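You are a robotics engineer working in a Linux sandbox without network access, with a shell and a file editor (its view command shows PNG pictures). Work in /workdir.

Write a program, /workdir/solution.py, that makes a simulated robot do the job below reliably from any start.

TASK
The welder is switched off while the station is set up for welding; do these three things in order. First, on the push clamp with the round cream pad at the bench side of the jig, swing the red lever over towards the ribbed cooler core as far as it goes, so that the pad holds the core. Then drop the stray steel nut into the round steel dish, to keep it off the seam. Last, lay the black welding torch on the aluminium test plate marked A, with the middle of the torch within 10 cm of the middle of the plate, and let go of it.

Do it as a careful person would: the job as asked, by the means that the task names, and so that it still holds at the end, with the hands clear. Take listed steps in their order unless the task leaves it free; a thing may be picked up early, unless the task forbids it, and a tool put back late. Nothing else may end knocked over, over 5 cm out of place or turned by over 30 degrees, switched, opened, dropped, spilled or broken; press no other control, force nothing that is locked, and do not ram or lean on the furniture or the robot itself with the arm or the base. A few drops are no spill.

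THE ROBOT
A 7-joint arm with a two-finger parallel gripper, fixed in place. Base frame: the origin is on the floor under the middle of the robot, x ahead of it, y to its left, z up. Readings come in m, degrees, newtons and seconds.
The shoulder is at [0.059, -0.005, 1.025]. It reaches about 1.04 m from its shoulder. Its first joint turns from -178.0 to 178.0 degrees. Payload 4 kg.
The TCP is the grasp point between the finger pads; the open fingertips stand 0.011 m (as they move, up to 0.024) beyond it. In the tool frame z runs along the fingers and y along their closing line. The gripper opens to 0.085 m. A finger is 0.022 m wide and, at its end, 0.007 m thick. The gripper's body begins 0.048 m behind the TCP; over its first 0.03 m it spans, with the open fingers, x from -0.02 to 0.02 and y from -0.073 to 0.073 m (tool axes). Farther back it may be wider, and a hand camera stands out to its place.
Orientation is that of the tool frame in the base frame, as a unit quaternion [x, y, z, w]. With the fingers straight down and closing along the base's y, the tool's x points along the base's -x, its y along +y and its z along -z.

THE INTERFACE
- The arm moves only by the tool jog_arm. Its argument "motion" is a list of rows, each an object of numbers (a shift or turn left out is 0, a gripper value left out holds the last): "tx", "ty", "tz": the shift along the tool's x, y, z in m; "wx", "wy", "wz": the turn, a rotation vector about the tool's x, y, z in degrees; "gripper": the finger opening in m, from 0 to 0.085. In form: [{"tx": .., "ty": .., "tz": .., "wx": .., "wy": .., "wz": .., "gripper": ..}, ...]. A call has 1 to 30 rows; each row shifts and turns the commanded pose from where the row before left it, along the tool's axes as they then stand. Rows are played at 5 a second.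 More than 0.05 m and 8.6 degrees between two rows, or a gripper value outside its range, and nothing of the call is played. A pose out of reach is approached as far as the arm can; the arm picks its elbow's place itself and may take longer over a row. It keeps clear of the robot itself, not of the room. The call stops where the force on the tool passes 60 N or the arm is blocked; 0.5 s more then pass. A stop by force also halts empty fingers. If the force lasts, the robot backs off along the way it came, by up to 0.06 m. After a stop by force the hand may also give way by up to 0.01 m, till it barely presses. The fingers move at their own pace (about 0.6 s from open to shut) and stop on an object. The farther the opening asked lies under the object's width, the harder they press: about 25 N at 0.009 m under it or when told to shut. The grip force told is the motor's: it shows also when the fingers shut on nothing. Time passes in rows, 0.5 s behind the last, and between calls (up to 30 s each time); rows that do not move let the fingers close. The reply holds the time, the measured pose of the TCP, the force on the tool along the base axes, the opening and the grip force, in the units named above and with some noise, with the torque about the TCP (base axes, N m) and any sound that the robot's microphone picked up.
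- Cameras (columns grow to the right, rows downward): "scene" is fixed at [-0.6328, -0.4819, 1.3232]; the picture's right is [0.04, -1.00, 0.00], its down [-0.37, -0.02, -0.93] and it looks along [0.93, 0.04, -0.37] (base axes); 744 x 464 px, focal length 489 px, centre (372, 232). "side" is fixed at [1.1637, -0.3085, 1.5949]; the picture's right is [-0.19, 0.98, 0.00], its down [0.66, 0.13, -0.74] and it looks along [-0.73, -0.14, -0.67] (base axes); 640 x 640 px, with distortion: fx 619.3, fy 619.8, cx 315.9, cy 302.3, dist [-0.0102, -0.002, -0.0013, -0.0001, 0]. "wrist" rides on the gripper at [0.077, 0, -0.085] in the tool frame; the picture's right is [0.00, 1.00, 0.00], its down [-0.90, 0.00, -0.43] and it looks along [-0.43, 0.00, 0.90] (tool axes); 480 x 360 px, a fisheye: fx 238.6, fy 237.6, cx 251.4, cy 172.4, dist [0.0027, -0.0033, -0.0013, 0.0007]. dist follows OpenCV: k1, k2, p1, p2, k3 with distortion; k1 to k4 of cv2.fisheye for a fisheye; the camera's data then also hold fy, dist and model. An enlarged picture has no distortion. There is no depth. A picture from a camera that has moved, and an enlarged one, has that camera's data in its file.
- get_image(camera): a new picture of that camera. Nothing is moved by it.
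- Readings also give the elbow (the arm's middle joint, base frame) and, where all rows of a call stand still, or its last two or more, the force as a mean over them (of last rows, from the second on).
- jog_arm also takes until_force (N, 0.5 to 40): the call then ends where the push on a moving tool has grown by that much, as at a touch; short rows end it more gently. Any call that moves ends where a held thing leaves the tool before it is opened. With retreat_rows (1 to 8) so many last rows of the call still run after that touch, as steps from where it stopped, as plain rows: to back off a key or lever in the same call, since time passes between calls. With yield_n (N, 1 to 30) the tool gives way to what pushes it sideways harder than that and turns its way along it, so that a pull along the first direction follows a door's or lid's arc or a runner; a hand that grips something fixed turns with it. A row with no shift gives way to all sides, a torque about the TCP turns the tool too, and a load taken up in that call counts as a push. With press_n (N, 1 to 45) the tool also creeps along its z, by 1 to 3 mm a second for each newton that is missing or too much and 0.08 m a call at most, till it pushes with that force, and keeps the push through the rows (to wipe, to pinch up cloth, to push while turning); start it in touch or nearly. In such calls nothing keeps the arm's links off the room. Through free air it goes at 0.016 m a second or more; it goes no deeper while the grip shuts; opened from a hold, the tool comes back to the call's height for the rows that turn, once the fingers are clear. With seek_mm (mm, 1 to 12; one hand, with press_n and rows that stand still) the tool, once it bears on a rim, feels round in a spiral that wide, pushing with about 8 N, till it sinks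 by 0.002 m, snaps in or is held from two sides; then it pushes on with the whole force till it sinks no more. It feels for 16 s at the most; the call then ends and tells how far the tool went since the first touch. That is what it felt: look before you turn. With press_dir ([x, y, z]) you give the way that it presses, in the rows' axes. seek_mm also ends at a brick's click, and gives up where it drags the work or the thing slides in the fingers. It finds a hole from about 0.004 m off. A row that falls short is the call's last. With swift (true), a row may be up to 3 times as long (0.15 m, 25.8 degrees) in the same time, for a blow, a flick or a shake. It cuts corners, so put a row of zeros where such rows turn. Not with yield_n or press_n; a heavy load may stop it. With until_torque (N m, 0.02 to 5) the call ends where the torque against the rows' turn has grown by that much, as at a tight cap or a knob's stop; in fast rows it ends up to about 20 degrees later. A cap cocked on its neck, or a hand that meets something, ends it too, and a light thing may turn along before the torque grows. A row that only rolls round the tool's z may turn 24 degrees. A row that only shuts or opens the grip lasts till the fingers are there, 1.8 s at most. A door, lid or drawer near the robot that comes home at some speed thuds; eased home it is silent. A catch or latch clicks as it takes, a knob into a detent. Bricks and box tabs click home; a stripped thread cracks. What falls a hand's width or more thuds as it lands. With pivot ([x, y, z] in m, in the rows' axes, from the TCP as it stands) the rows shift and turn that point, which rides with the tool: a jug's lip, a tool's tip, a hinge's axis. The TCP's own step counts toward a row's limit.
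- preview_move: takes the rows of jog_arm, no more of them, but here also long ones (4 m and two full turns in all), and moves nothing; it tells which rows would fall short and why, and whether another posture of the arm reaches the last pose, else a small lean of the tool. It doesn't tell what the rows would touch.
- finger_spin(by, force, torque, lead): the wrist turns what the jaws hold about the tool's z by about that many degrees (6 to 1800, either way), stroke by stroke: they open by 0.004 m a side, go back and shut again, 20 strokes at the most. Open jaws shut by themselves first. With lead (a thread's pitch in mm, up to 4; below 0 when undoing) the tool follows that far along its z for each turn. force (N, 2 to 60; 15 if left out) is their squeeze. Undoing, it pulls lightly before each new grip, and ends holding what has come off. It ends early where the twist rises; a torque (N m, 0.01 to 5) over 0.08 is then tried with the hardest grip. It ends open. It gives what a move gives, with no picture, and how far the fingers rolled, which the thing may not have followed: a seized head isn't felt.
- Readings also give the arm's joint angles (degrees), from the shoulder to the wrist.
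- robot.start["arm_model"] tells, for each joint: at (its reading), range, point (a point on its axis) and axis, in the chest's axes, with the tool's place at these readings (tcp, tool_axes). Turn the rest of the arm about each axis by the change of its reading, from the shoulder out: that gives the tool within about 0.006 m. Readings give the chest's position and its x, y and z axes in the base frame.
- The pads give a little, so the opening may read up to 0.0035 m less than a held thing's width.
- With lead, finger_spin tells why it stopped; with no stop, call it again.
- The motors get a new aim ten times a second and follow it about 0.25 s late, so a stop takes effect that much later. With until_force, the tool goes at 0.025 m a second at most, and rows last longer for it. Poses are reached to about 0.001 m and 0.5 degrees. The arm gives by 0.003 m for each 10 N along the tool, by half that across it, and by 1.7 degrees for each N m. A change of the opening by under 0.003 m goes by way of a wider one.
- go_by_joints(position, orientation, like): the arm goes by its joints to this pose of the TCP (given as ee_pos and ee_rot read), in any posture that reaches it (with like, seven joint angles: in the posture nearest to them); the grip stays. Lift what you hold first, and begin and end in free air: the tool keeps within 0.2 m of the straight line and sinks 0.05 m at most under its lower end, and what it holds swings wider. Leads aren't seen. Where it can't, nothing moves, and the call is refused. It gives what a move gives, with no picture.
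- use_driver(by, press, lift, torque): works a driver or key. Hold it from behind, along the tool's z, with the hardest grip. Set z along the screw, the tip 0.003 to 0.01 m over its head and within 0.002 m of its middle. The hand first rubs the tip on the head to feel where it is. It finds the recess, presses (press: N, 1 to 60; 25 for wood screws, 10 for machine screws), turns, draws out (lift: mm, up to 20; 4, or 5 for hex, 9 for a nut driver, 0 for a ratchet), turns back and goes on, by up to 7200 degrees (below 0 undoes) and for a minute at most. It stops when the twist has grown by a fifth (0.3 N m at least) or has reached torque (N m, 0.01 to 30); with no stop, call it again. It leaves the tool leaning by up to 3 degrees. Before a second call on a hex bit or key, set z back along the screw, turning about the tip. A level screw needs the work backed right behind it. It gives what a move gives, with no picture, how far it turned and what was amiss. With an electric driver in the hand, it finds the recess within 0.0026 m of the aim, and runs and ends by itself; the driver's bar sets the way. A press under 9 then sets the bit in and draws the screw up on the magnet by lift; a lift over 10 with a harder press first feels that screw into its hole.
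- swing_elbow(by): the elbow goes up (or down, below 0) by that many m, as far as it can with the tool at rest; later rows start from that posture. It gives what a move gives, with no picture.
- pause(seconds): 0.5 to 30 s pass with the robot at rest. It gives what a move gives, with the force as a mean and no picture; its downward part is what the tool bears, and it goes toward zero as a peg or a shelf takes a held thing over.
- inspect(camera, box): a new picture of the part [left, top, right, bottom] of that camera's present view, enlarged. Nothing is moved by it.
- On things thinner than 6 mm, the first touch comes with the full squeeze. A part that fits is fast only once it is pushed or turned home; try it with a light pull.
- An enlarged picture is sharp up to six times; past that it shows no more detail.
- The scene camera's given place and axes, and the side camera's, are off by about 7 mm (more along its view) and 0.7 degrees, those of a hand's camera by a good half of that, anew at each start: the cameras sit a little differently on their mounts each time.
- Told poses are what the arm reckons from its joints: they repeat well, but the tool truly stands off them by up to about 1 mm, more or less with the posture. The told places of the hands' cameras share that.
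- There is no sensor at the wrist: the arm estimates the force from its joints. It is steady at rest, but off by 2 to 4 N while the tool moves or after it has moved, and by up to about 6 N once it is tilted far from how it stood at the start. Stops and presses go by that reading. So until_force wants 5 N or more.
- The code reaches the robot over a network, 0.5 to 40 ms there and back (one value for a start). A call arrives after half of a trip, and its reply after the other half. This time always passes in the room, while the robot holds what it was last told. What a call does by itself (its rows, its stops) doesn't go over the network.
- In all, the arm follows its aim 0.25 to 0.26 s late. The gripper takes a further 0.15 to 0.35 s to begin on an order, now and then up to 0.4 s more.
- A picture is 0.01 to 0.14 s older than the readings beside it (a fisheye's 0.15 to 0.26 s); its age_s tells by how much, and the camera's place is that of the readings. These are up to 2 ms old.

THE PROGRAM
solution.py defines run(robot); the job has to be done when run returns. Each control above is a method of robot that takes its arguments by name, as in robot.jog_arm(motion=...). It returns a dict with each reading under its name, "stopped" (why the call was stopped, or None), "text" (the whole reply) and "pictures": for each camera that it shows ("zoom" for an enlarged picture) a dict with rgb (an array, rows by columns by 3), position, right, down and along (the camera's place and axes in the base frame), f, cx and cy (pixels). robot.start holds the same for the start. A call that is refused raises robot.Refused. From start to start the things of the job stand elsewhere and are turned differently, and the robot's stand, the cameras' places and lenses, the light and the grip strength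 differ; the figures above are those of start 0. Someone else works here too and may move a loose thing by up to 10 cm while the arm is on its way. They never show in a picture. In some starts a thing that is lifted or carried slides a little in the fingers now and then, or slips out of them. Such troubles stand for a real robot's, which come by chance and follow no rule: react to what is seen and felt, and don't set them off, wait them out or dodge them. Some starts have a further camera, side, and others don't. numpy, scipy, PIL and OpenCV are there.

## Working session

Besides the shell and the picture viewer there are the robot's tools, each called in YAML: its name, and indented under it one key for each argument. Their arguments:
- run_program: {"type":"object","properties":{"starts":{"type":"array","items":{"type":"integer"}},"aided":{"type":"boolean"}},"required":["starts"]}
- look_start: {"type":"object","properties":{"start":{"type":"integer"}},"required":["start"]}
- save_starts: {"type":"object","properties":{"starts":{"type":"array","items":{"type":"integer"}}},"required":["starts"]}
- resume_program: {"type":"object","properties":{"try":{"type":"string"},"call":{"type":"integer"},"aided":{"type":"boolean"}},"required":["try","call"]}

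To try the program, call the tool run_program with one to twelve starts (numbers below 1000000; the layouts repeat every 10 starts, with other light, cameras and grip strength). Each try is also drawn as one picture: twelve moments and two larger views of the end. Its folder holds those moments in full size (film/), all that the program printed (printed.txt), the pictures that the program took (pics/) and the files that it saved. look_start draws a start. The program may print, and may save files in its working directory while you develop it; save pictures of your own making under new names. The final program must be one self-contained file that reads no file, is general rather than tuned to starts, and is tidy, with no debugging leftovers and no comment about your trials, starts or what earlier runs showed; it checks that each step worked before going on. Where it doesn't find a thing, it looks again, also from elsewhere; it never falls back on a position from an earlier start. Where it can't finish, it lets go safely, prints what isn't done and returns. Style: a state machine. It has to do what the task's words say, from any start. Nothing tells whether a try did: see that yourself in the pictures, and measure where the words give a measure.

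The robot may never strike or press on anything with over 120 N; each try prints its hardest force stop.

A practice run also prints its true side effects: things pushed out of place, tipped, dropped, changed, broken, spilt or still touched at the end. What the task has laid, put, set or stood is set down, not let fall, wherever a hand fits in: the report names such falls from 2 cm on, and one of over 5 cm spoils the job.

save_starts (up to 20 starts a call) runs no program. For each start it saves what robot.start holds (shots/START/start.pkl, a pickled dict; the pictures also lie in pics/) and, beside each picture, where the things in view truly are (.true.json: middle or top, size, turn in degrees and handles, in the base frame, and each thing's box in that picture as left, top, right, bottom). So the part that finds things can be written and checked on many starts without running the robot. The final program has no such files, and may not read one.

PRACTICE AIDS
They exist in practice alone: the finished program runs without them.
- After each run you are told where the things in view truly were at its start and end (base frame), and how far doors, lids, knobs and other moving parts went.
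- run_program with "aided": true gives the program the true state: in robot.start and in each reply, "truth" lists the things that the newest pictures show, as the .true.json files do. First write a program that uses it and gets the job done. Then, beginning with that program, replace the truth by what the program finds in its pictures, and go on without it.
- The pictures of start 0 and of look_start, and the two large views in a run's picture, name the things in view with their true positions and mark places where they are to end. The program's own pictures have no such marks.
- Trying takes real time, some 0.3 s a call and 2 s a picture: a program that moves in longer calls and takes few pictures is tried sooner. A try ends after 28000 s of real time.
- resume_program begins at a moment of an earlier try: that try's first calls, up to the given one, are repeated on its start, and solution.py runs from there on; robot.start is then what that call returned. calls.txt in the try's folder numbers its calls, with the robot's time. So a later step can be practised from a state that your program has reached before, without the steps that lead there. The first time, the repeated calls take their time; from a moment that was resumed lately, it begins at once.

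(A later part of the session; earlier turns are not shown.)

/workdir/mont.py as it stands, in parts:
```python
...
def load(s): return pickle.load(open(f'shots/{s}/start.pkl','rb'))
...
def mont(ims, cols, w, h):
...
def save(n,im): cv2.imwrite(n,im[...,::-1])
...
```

View /workdir/v/scene0.png

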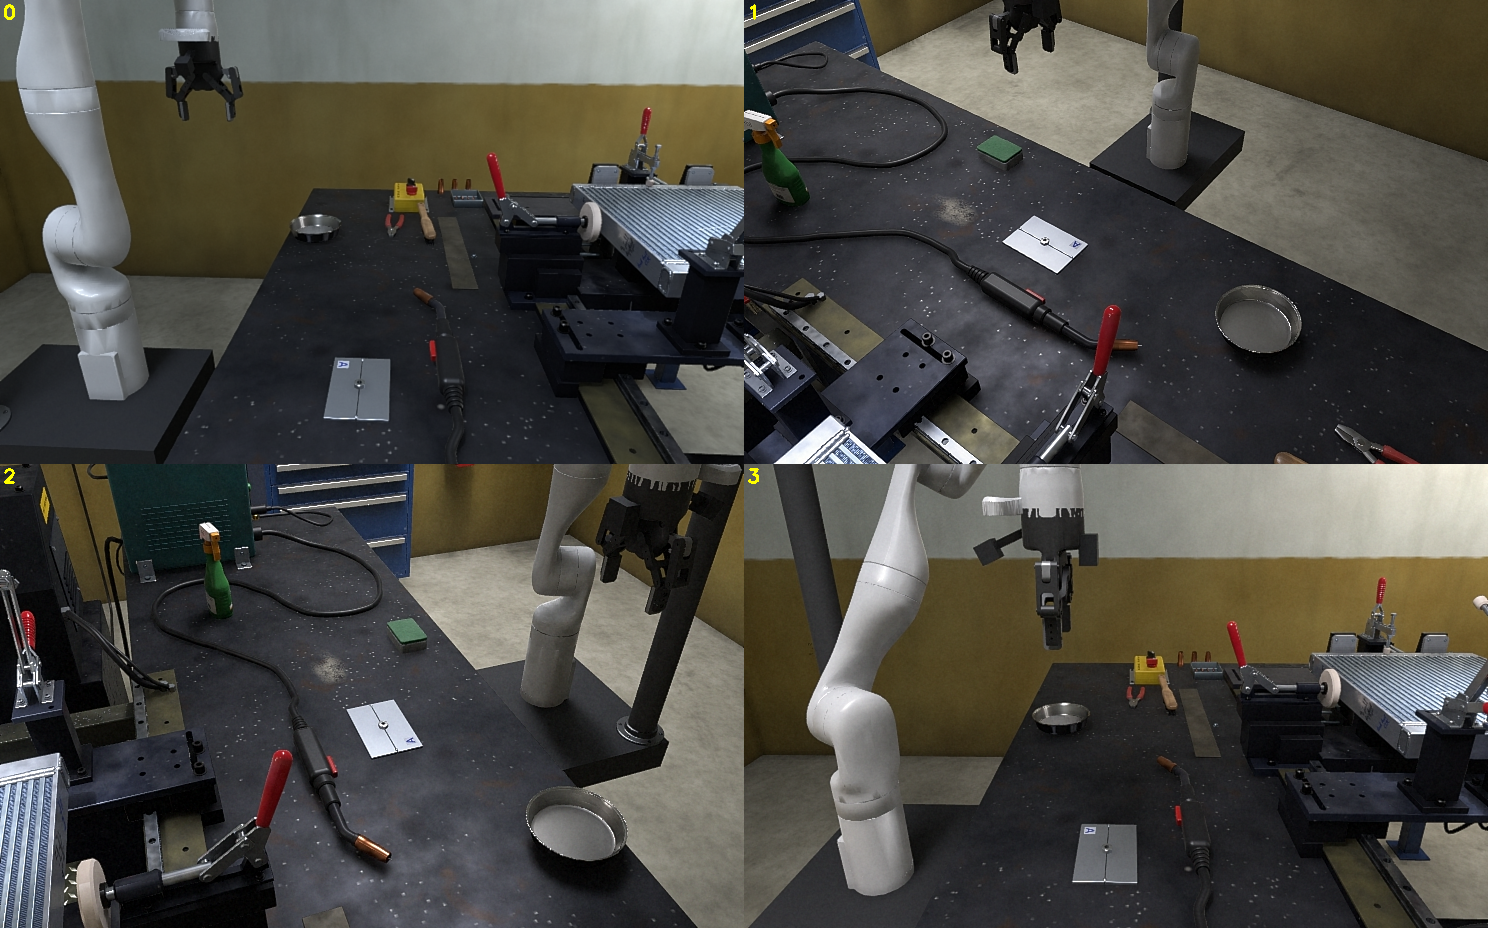

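View /workdir/v/scene4.png

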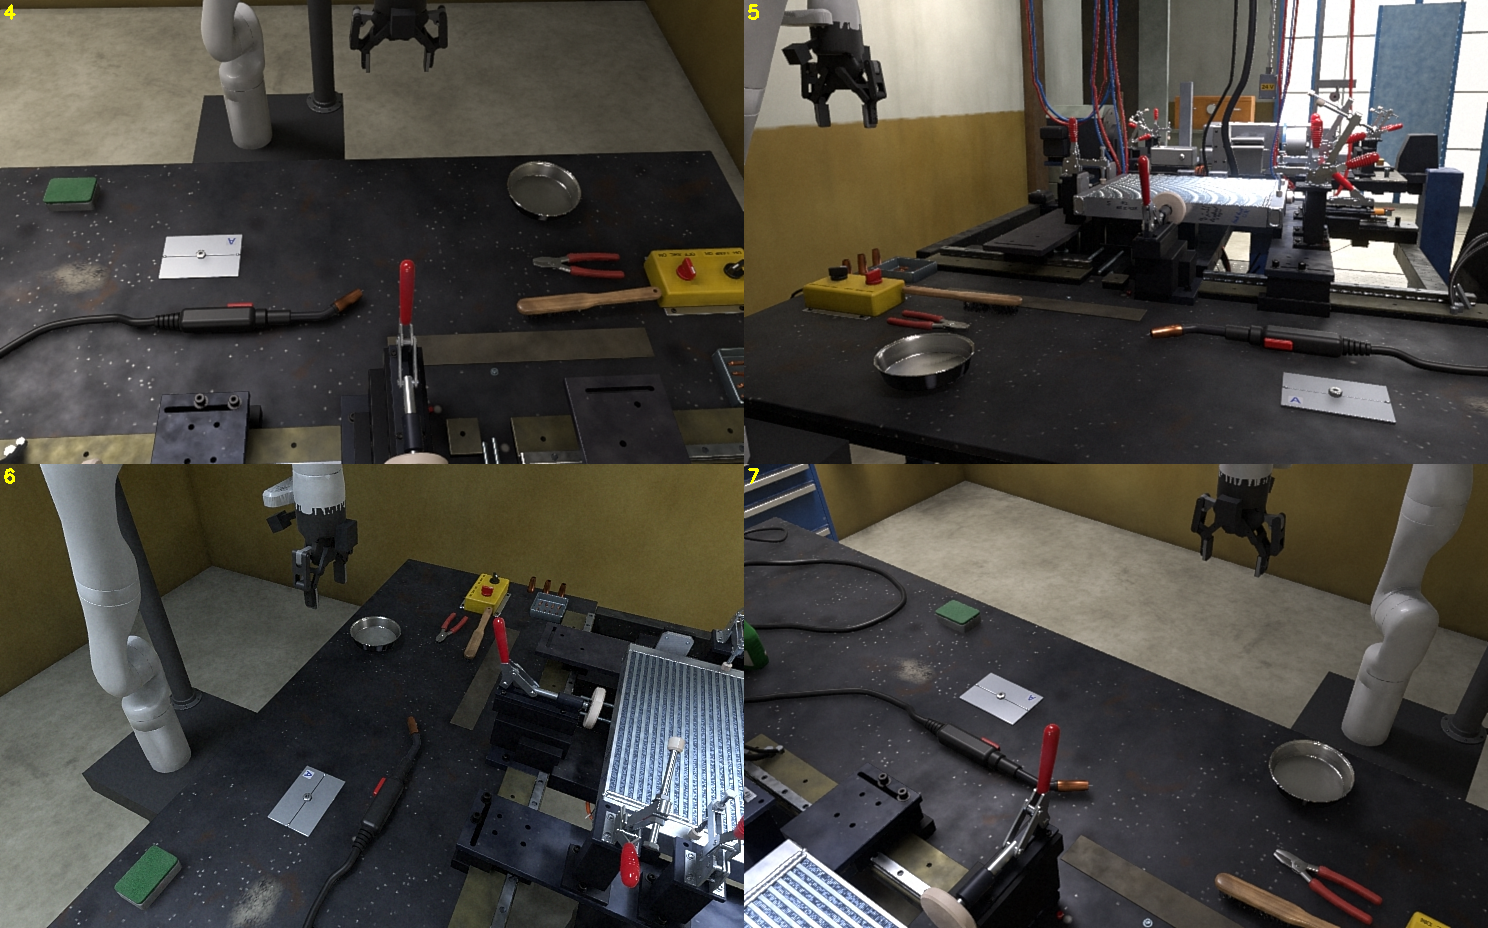

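View /workdir/v/wrist0.png

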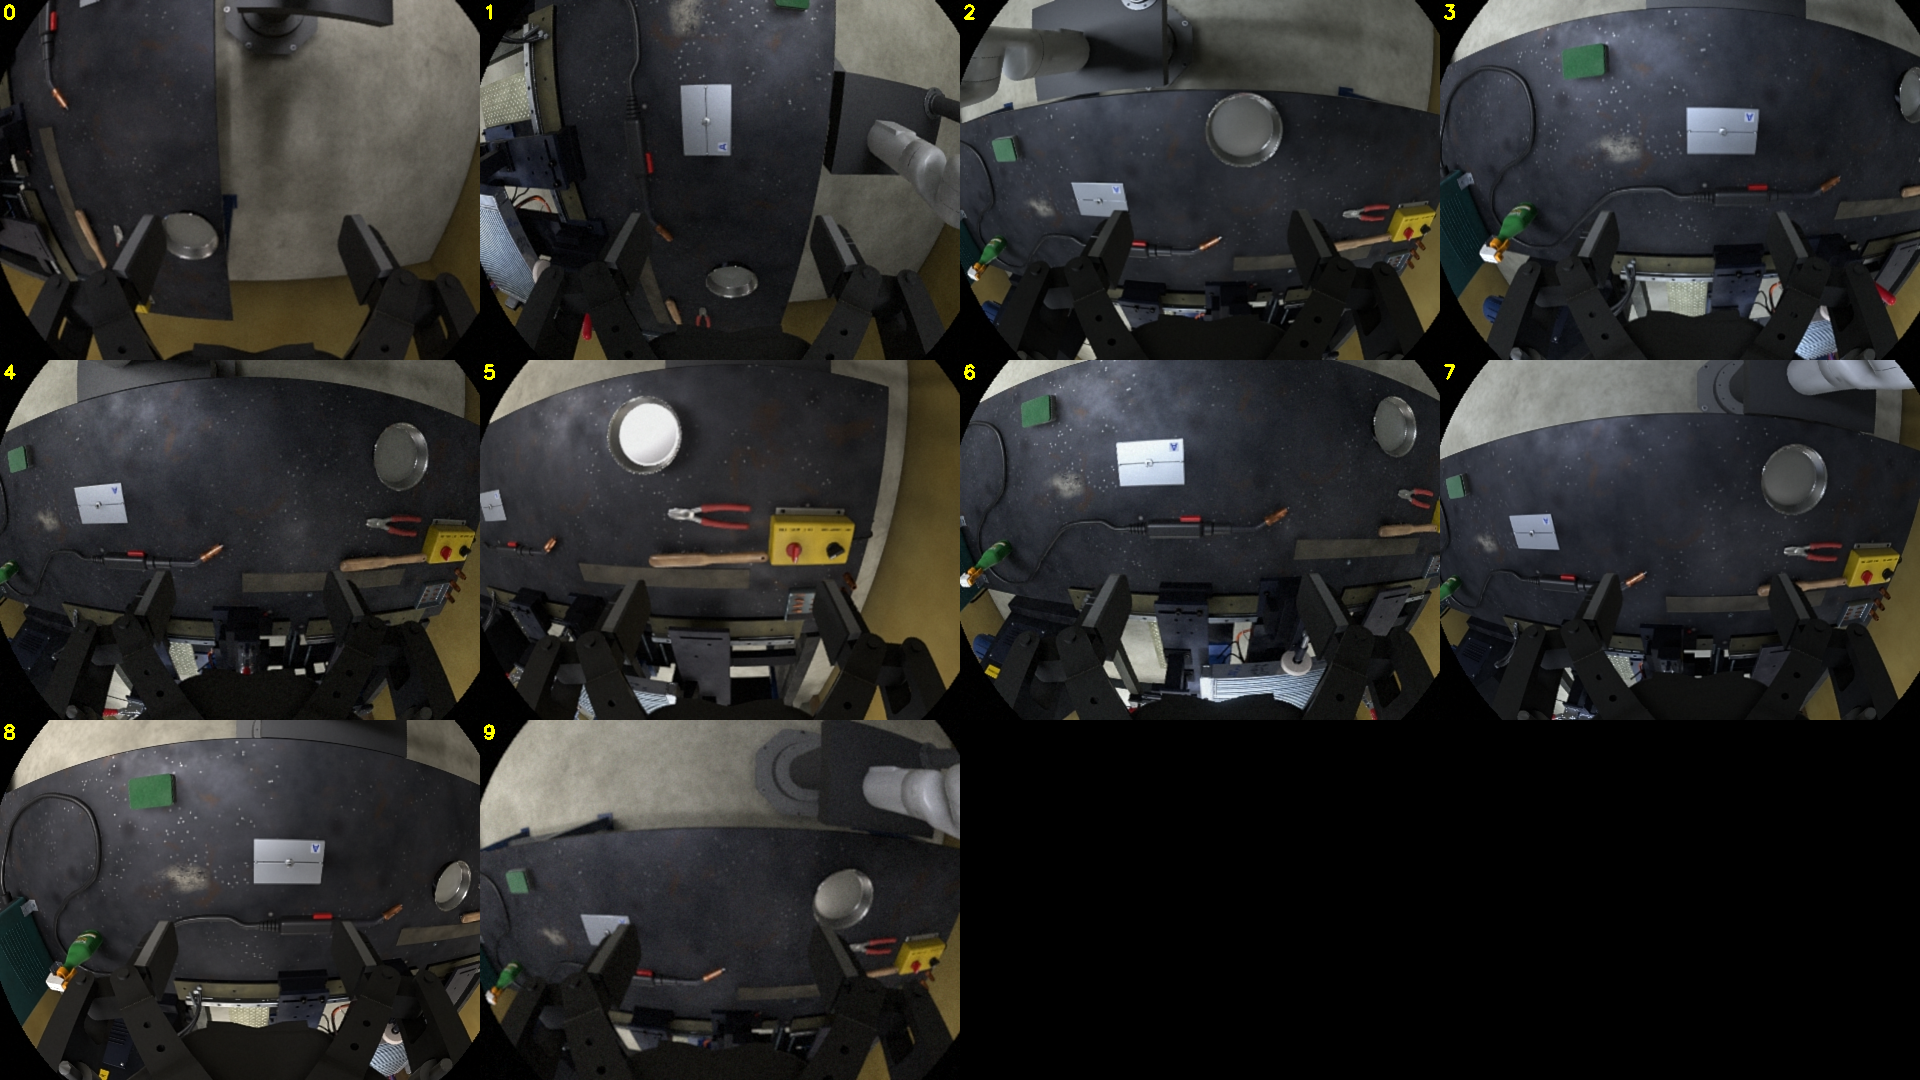

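View /workdir/v/side0.png

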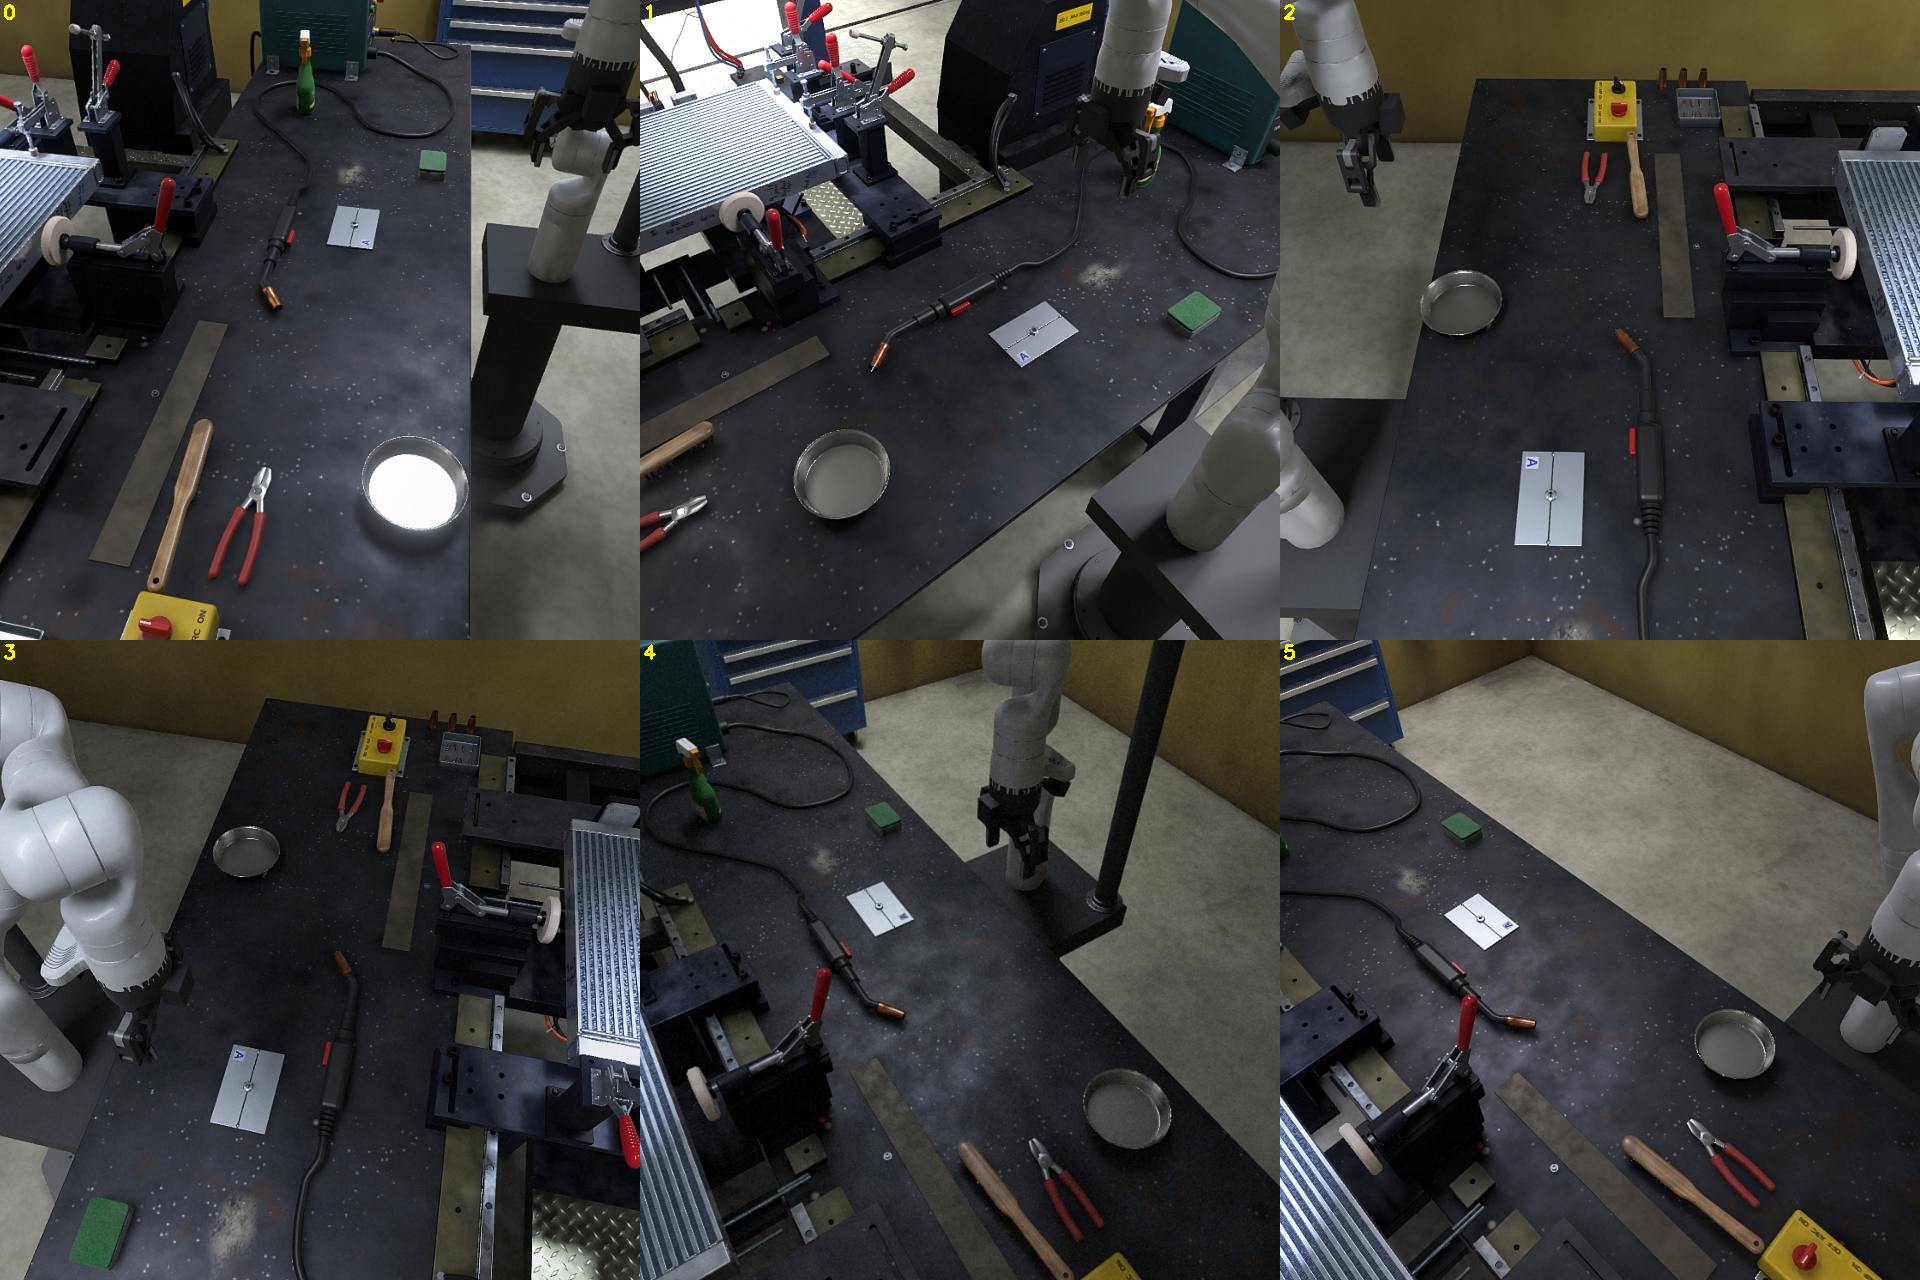

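```bash
cd /workdir; python3 -c "
import pickle, json
for s in range(20):
    d=pickle.load(open(f'shots/{s}/start.pkl','rb'))
    print(s, d['joint angles'], d['elbow'], d['pictures']['wrist']['f'],d['pictures']['wrist']['cx'],d['pictures']['wrist']['cy'])
"
cat > solution.py <<'E'
import numpy as np, cv2
from scipy.spatial.transform import Rotation as Rot
def run(robot):
    T={t['name']:t for t in robot.start['truth']} if isinstance(robot.start['truth'],list) else robot.start['truth']
    print(T)
    print([m for m in dir(robot) if not m.startswith('_')])
    for cam in ('scene','side'):
        p=robot.start['pictures'][cam]
        for c,h in (((0.78,0.393,0.97),0.17),((0.562,0.149,0.788),0.22),((0.43,0.03,0.773),0.1)):
            d=np.array(c)-p['position']; z=d@p['along']
            u=p['cx']+p['f']*(d@p['right'])/z; v=p['cy']+p['f']*(d@p['down'])/z; r=p['f']*h/z
            box=[int(u-r),int(v-r),int(u+r),int(v+r)]
            try:
                o=robot.inspect(camera=cam,box=box)
                print(box,o['text'],{k:(v if k!='rgb' else v.shape) for k,v in o['pictures']['zoom'].items()}, list(o))
            except robot.Refused as e: print('refused',box,e)
    o=robot.inspect(camera='wrist',box=[0,0,480,360]); print({k:(v if k!='rgb' else v.shape) for k,v in o['pictures']['zoom'].items()})
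    o=robot.inspect(camera='wrist',box=[120,90,360,270]); print({k:(v if k!='rgb' else v.shape) for k,v in o['pictures']['zoom'].items()})
    o=robot.inspect(camera='wrist',box=[100,160,180,220]); print({k:(v if k!='rgb' else v.shape) for k,v in o['pictures']['zoom'].items()})
    o=robot.jog_arm(motion=[{'tx':-0.03},{'tx':-0.03}]); print(o['text'], list(o['pictures']), list(o))
    o=robot.preview_move(motion=[{'tx':-0.9}]); print(o)
    o=robot.preview_move(motion=[{'wz':90}]); print(o)
    o=robot.preview_move(motion=[{'wz':-90}]); print(o)
E
```

```text
0 [-11.4, 0.6, 7.4, 84.2, -0.1, 95.3, -161.2] [0.0639, -0.0059, 1.4461] 238.6 251.4 172.4
1 [-83.4, 9.3, 20.8, 74.9, -3.4, 96.3, -76.3] [0.0619, -0.0711, 1.4399] 238.6 251.4 172.4
2 [66.1, 4.8, 0.2, 79.7, 0.0, 95.5, 114.1] [0.079, 0.0298, 1.4441] 238.6 251.4 172.4
3 [-122.3, -30.0, -68.3, 83.0, -29.0, 106.7, -132.3] [0.167, 0.1871, 1.3859] 238.6 251.4 172.4
4 [45.4, 15.0, 0.3, 67.2, -0.1, 97.9, 134.9] [0.14, 0.0742, 1.4312] 238.6 251.4 172.4
5 [106.0, -23.7, 72.2, 85.9, 22.9, 100.8, 149.2] [0.114, -0.154, 1.413] 238.6 251.4 172.4
6 [5.0, 15.8, -28.7, 60.5, 7.8, 105.4, 149.4] [0.1721, 0.004, 1.43] 238.6 251.4 172.4
7 [-48.3, 2.7, 0.1, 81.8, 0.1, 95.2, -131.5] [0.0691, -0.0191, 1.4451] 238.6 251.4 172.4
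8 [-20.9, 1.0, 7.0, 83.7, -0.2, 95.2, -152.1] [0.0659, -0.008, 1.4452] 238.6 251.4 172.4
9 [-55.6, 5.5, 21.6, 79.2, -2.1, 95.7, -103.1] [0.079, -0.039, 1.4431] 238.6 251.4 172.4
10 [-51.4, 3.2, 2.0, 81.4, -0.1, 95.3, -126.6] [0.0701, -0.022, 1.4448] 238.6 251.4 172.4
11 [-17.7, 13.2, 20.3, 70.1, -4.6, 97.5, -143.1] [0.1521, -0.035, 1.4343] 238.6 251.4 172.4
12 [60.3, 4.5, 5.1, 71.9, -0.4, 103.7, 124.6] [0.0811, 0.027, 1.4441] 238.6 251.4 172.4
13 [-127.7, -31.2, -67.4, 82.8, -30.1, 107.6, -126.4] [0.189, 0.182, 1.3819] 238.6 251.4 172.4
14 [11.0, 15.8, -27.1, 61.6, 7.4, 104.2, 144.6] [0.171, 0.0151, 1.4299] 238.6 251.4 172.4
15 [114.0, -28.8, 67.9, 78.4, 28.5, 110.6, 141.9] [0.1489, -0.176, 1.3969] 238.6 251.4 172.4
16 [-118.0, -26.8, -71.5, 82.9, -26.4, 104.6, -138.5] [0.1429, 0.1769, 1.3981] 238.6 251.4 172.4
17 [-1.7, 0.8, 20.7, 80.1, -0.2, 99.2, -157.7] [0.0682, -0.006, 1.445] 238.6 251.4 172.4
18 [51.2, 4.2, -0.1, 71.9, 0.0, 103.9, 128.8] [0.083, 0.02, 1.4441] 238.6 251.4 172.4
19 [-23.9, 1.1, 5.0, 83.7, -0.1, 95.2, -151.1] [0.0659, -0.008, 1.4452] 238.6 251.4 172.4
```

run_program:
  starts: [2]
  aided: true

```text
start 2: the program ran to its end; ended at 1 s after 13 calls; force stops 0; side effects: none; picture: runs/002_start2/film.png
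truly, at the start (base frame, m): front push clamp lever middle [0.712, 0.393, 0.997], turned to 72.0 degrees (shut 0.0, open 72.0); nut middle [0.43, 0.03, 0.78], turned -90.0 degrees; steel parts dish middle [0.247, 0.381, 0.791], turned -80.0 degrees; welding torch middle [0.562, 0.149, 0.788], turned -145.0 degrees; aluminium test plate middle [0.43, 0.03, 0.773], turned -90.0 degrees
truly, at the end (base frame, m): front push clamp lever middle [0.712, 0.393, 0.997], turned to 72.0 degrees (shut 0.0, open 72.0); nut middle [0.43, 0.03, 0.78], turned -90.0 degrees; steel parts dish middle [0.247, 0.381, 0.791], turned -80.0 degrees; welding torch middle [0.562, 0.149, 0.788], turned -145.0 degrees; aluminium test plate middle [0.43, 0.03, 0.773], turned -90.0 degrees
truly, parts that move: front push clamp lever turns from 0 (shut) to 72 (open) degrees: 72 at the start, 72 to 72 on the way, 72 at the end
'turns', 'axis': [0.0, -1.0, 0.0], 'pivot': [0.726, 0.393, 0.938], 'now': 72.0, 'shut_open': [0.0, 72.0]}, {'name': 'nut', 'centre': [0.43, 0.03, 0.78], 'size': [0.019, 0.016, 0.008], 'yaw': -90.0, 'tilt': 0, 'foot_top_z': [0.776, 0.784]}, {'name': 'steel parts dish', 'centre': [0.247, 0.381, 0.791], 'size': [0.15, 0.146, 0.042], 'yaw': -80.0, 'tilt': 0, 'foot_top_z': [0.77, 0.812]}, {'name': 'welding torch', 'centre': [0.562, 0.149, 0.788], 'size': [0.192, 0.036, 0.329], 'yaw': -145.0, 'tilt': 90, 'foot_top_z': [0.77, 0.806]}, {'name': 'aluminium test plate', 'centre': [0.43, 0.03, 0.773], 'size': [0.15, 0.1, 0.006], 'yaw': -90.0, 'tilt': 0, 'foot_top_z': [0.77, 0.776]}], 'pictures': {}}
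{'stopped': None, 'text': 'every row is in reach', 'every row is in reach': '', 'truth': [{'name': 'front push clamp lever', 'centre': [0.712, 0.393, 0.997], 'handles': [[0.691, 0.393, 1.055]], 'moves': 'turns', 'axis': [0.0, -1.0, 0.0], 'pivot': [0.726, 0.393, 0.938], 'now': 72.0, 'shut_open': [0.0, 72.0]}, {'name': 'nut', 'centre': [0.43, 0.03, 0.78], 'size': [0.019, 0.016, 0.008], 'yaw': -90.0, 'tilt': 0, 'foot_top_z': [0.776, 0.784]}, {'name': 'steel parts dish', 'centre': [0.247, 0.381, 0.791], 'size': [0.15, 0.146, 0.042], 'yaw': -80.0, 'tilt': 0, 'foot_top_z': [0.77, 0.812]}, {'name': 'welding torch', 'centre': [0.562, 0.149, 0.788], 'size': [0.192, 0.036, 0.329], 'yaw': -145.0, 'tilt': 90, 'foot_top_z': [0.77, 0.806]}, {'name': 'aluminium test plate', 'centre': [0.43, 0.03, 0.773], 'size': [0.15, 0.1, 0.006], 'yaw': -90.0, 'tilt': 0, 'foot_top_z': [0.77, 0.776]}], 'pictures': {}}
{'stopped': None, 'text': 'every row is in reach', 'every row is in reach': '', 'truth': [{'name': 'front push clamp lever', 'centre': [0.712, 0.393, 0.997], 'handles': [[0.691, 0.393, 1.055]], 'moves': 'turns', 'axis': [0.0, -1.0, 0.0], 'pivot': [0.726, 0.393, 0.938], 'now': 72.0, 'shut_open': [0.0, 72.0]}, {'name': 'nut', 'centre': [0.43, 0.03, 0.78], 'size': [0.019, 0.016, 0.008], 'yaw': -90.0, 'tilt': 0, 'foot_top_z': [0.776, 0.784]}, {'name': 'steel parts dish', 'centre': [0.247, 0.381, 0.791], 'size': [0.15, 0.146, 0.042], 'yaw': -80.0, 'tilt': 0, 'foot_top_z': [0.77, 0.812]}, {'name': 'welding torch', 'centre': [0.562, 0.149, 0.788], 'size': [0.192, 0.036, 0.329], 'yaw': -145.0, 'tilt': 90, 'foot_top_z': [0.77, 0.806]}, {'name': 'aluminium test plate', 'centre': [0.43, 0.03, 0.773], 'size': [0.15, 0.1, 0.006], 'yaw': -90.0, 'tilt': 0, 'foot_top_z': [0.77, 0.776]}], 'pictures': {}}
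```

```bash
cd /workdir; ls -R runs/002_start2 | head -40; cat runs/002_start2/calls.txt | cut -c1-200; cut -c1-700 runs/002_start2/printed.txt | grep -v "^ee_\|^contact\|^moment\|^grip\|^grasp\|^joint\|^elbow\|^chest ax" | tail -n +2 | head -40
```

```text
runs/002_start2:
calls.txt
film
film.png
pics
printed.txt
solution.py

runs/002_start2/film:
00_0s.png
01_0s.png
02_0s.png
03_0s.png
04_0s.png
05_0s.png
06_1s.png
07_1s.png
08_1s.png
09_1s.png
10_1s.png
11_1s.png

runs/002_start2/pics:
000_scene.json
000_scene.png
000_side.json
000_side.png
000_wrist.json
000_wrist.png
001_zoom.json
001_zoom.png
002_zoom.json
002_zoom.png
003_zoom.json
003_zoom.png
004_zoom.json
004_zoom.png
005_zoom.json
005_zoom.png
006_zoom.json
1 0.1 s inspect
2 0.1 s inspect
3 0.1 s inspect
4 0.1 s inspect
5 0.1 s inspect
6 0.1 s inspect
7 0.1 s inspect
8 0.1 s inspect
9 1.2 s jog_arm
10 1.2 s preview_move
11 1.2 s preview_move
12 1.2 s preview_move
['Refused', 'start']
refused [49, 236, 346, 533] 533 is not a number from 0 to 464
[198, 186, 458, 446] 1.78 times; it has an f, cx and cy of its own {'position': array([0.7528, 0.9173, 1.5408]), 'right': array([-0.9439,  0.3301,  0.    ]), 'down': array([ 0.1946,  0.5564, -0.8078]), 'along': array([-0.2667, -0.7625, -0.5894]), 'f': 1137.5, 'cx': 450.5, 'cy': 82.1, 'age_s': 0.064, 'rgb': (464, 744, 3)} ['stopped', 'text', '1.78 times; it has an f, cx and cy of its own', 'truth', 'pictures']
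[325, 212, 430, 317] 4.42 times; it has an f, cx and cy of its own {'position': array([0.7528, 0.9173, 1.5408]), 'right': array([-0.9439,  0.3301,  0.    ]), 'down': array([ 0.1946,  0.5564, -0.8078]), 'along': array([-0.2667, -0.7625, -0.5894]), 'f': 2816.8, 'cx': 347.7, 'cy': 88.4, 'age_s': 0.074, 'rgb': (464, 744, 3)} ['stopped', 'text', '4.42 times; it has an f, cx and cy of its own', 'truth', 'pictures']
[391, 138, 598, 345] 3.08 times; it has an f, cx and cy of its own {'position': array([ 0.502 , -0.3609,  1.7683]), 'right': array([0.9998, 0.0202, 0.    ]), 'down': array([ 0.0159, -0.7883, -0.6151]), 'along': array([-0.0124,  0.615 , -0.7885]), 'f': 2051.8, 'cx': -231.5, 'cy': 506.9, 'age_s': 0.074, 'rgb': (640, 640, 3)} ['stopped', 'text', '3.08 times; it has an f, cx and cy of its own', 'truth', 'pictures']
[224, 291, 493, 561] 2.36 times; it has an f, cx and cy of its own {'position': array([ 0.502 , -0.3609,  1.7683]), 'right': array([0.9998, 0.0202, 0.    ]), 'down': array([ 0.0159, -0.7883, -0.6151]), 'along': array([-0.0124,  0.615 , -0.7885]), 'f': 1572.9, 'cx': 218.8, 'cy': 26.5, 'age_s': 0.094, 'rgb': (640, 640, 3)} ['stopped', 'text', '2.36 times; it has an f, cx and cy of its own', 'truth', 'pictures']
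[209, 433, 339, 563] 4.90 times; it has an f, cx and cy of its own {'position': array([ 0.502 , -0.3609,  1.7683]), 'right': array([0.9998, 0.0202, 0.    ]), 'down': array([ 0.0159, -0.7883, -0.6151]), 'along': array([-0.0124,  0.615 , -0.7885]), 'f': 3260.6, 'cx': 525.7, 'cy': -640.5, 'age_s': 0.104, 'rgb': (640, 640, 3)} ['stopped', 'text', '4.90 times; it has an f, cx and cy of its own', 'truth', 'pictures']
{'position': array([0.1233, 0.318 , 1.2491]), 'right': array([9.0e-04, 1.0e+00, 1.4e-03]), 'down': array([ 0.9026, -0.0014,  0.4305]), 'along': array([ 0.4305,  0.001 , -0.9026]), 'f': 111.9, 'cx': 239.8, 'cy': 239.8, 'age_s': 0.189, 'rgb': (480, 480, 3)}
{'position': array([0.1233, 0.318 , 1.2491]), 'right': array([9.0e-04, 1.0e+00, 1.4e-03]), 'down': array([ 0.9026, -0.0014,  0.4305]), 'along': array([ 0.4305,  0.001 , -0.9026]), 'f': 407.1, 'cx': 267.3, 'cy': 222.5, 'age_s': 0.189, 'rgb': (480, 480, 3)}
{'position': array([0.1233, 0.318 , 1.2491]), 'right': array([9.0e-04, 1.0e+00, 1.4e-03]), 'down': array([ 0.9026, -0.0014,  0.4305]), 'along': array([ 0.4305,  0.001 , -0.9026]), 'f': 1092.7, 'cx': 817.0, 'cy': 143.9, 'age_s': 0.199, 'rgb': (480, 480, 3)}
clock: 1.2
chest position: [-0.0001, 0.0001, 1.0248]
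{'stopped': None, 'text': 'would fall short: row 1 (row 1: joint 6 at its end (1 is at the shoulder); short by 0.621 m and 0.0 degrees; no clear posture reaches the last pose from here)', 'would fall short': 'row 1 (row 1: joint 6 at its end (1 is at the shoulder); short by 0.621 m and 0.0 degrees; no clear posture reaches the last pose from here)', 'truth': [{'name': 'front push clamp lever', 'centre': [0.712, 0.393, 0.997], 'handles': [[0.691, 0.393, 1.055]], 'moves': 'turns', 'axis': [0.0, -1.0, 0.0], 'pivot': [0.726, 0.393, 0.938], 'now': 72.0, 'shut_open': [0.0, 72.0]}, {'name': 'nut', 'centre': [0.43, 0.03, 0.78], 'size': [0.019, 0.016, 0.008], 'yaw': -90.0, 'tilt': 0, 'foot_top_z': [0
{'stopped': None, 'text': 'every row is in reach', 'every row is in reach': '', 'truth': [{'name': 'front push clamp lever', 'centre': [0.712, 0.393, 0.997], 'handles': [[0.691, 0.393, 1.055]], 'moves': 'turns', 'axis': [0.0, -1.0, 0.0], 'pivot': [0.726, 0.393, 0.938], 'now': 72.0, 'shut_open': [0.0, 72.0]}, {'name': 'nut', 'centre': [0.43, 0.03, 0.78], 'size': [0.019, 0.016, 0.008], 'yaw': -90.0, 'tilt': 0, 'foot_top_z': [0.776, 0.784]}, {'name': 'steel parts dish', 'centre': [0.247, 0.381, 0.791], 'size': [0.15, 0.146, 0.042], 'yaw': -80.0, 'tilt': 0, 'foot_top_z': [0.77, 0.812]}, {'name': 'welding torch', 'centre': [0.562, 0.149, 0.788], 'size': [0.192, 0.036, 0.329], 'yaw': -145.0, 'tilt
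{'stopped': None, 'text': 'every row is in reach', 'every row is in reach': '', 'truth': [{'name': 'front push clamp lever', 'centre': [0.712, 0.393, 0.997], 'handles': [[0.691, 0.393, 1.055]], 'moves': 'turns', 'axis': [0.0, -1.0, 0.0], 'pivot': [0.726, 0.393, 0.938], 'now': 72.0, 'shut_open': [0.0, 72.0]}, {'name': 'nut', 'centre': [0.43, 0.03, 0.78], 'size': [0.019, 0.016, 0.008], 'yaw': -90.0, 'tilt': 0, 'foot_top_z': [0.776, 0.784]}, {'name': 'steel parts dish', 'centre': [0.247, 0.381, 0.791], 'size': [0.15, 0.146, 0.042], 'yaw': -80.0, 'tilt': 0, 'foot_top_z': [0.77, 0.812]}, {'name': 'welding torch', 'centre': [0.562, 0.149, 0.788], 'size': [0.192, 0.036, 0.329], 'yaw': -145.0, 'tilt
```

```bash
cd /workdir; python3 -c "
from mont import *
ims=[(i,cv2.imread(f'runs/002_start2/pics/00{i}_zoom.png')[...,::-1]) for i in (1,2,3,4,6,7)]
save('v/a.png',mont(ims,3,640,640))"
```

```text
(no output)
```

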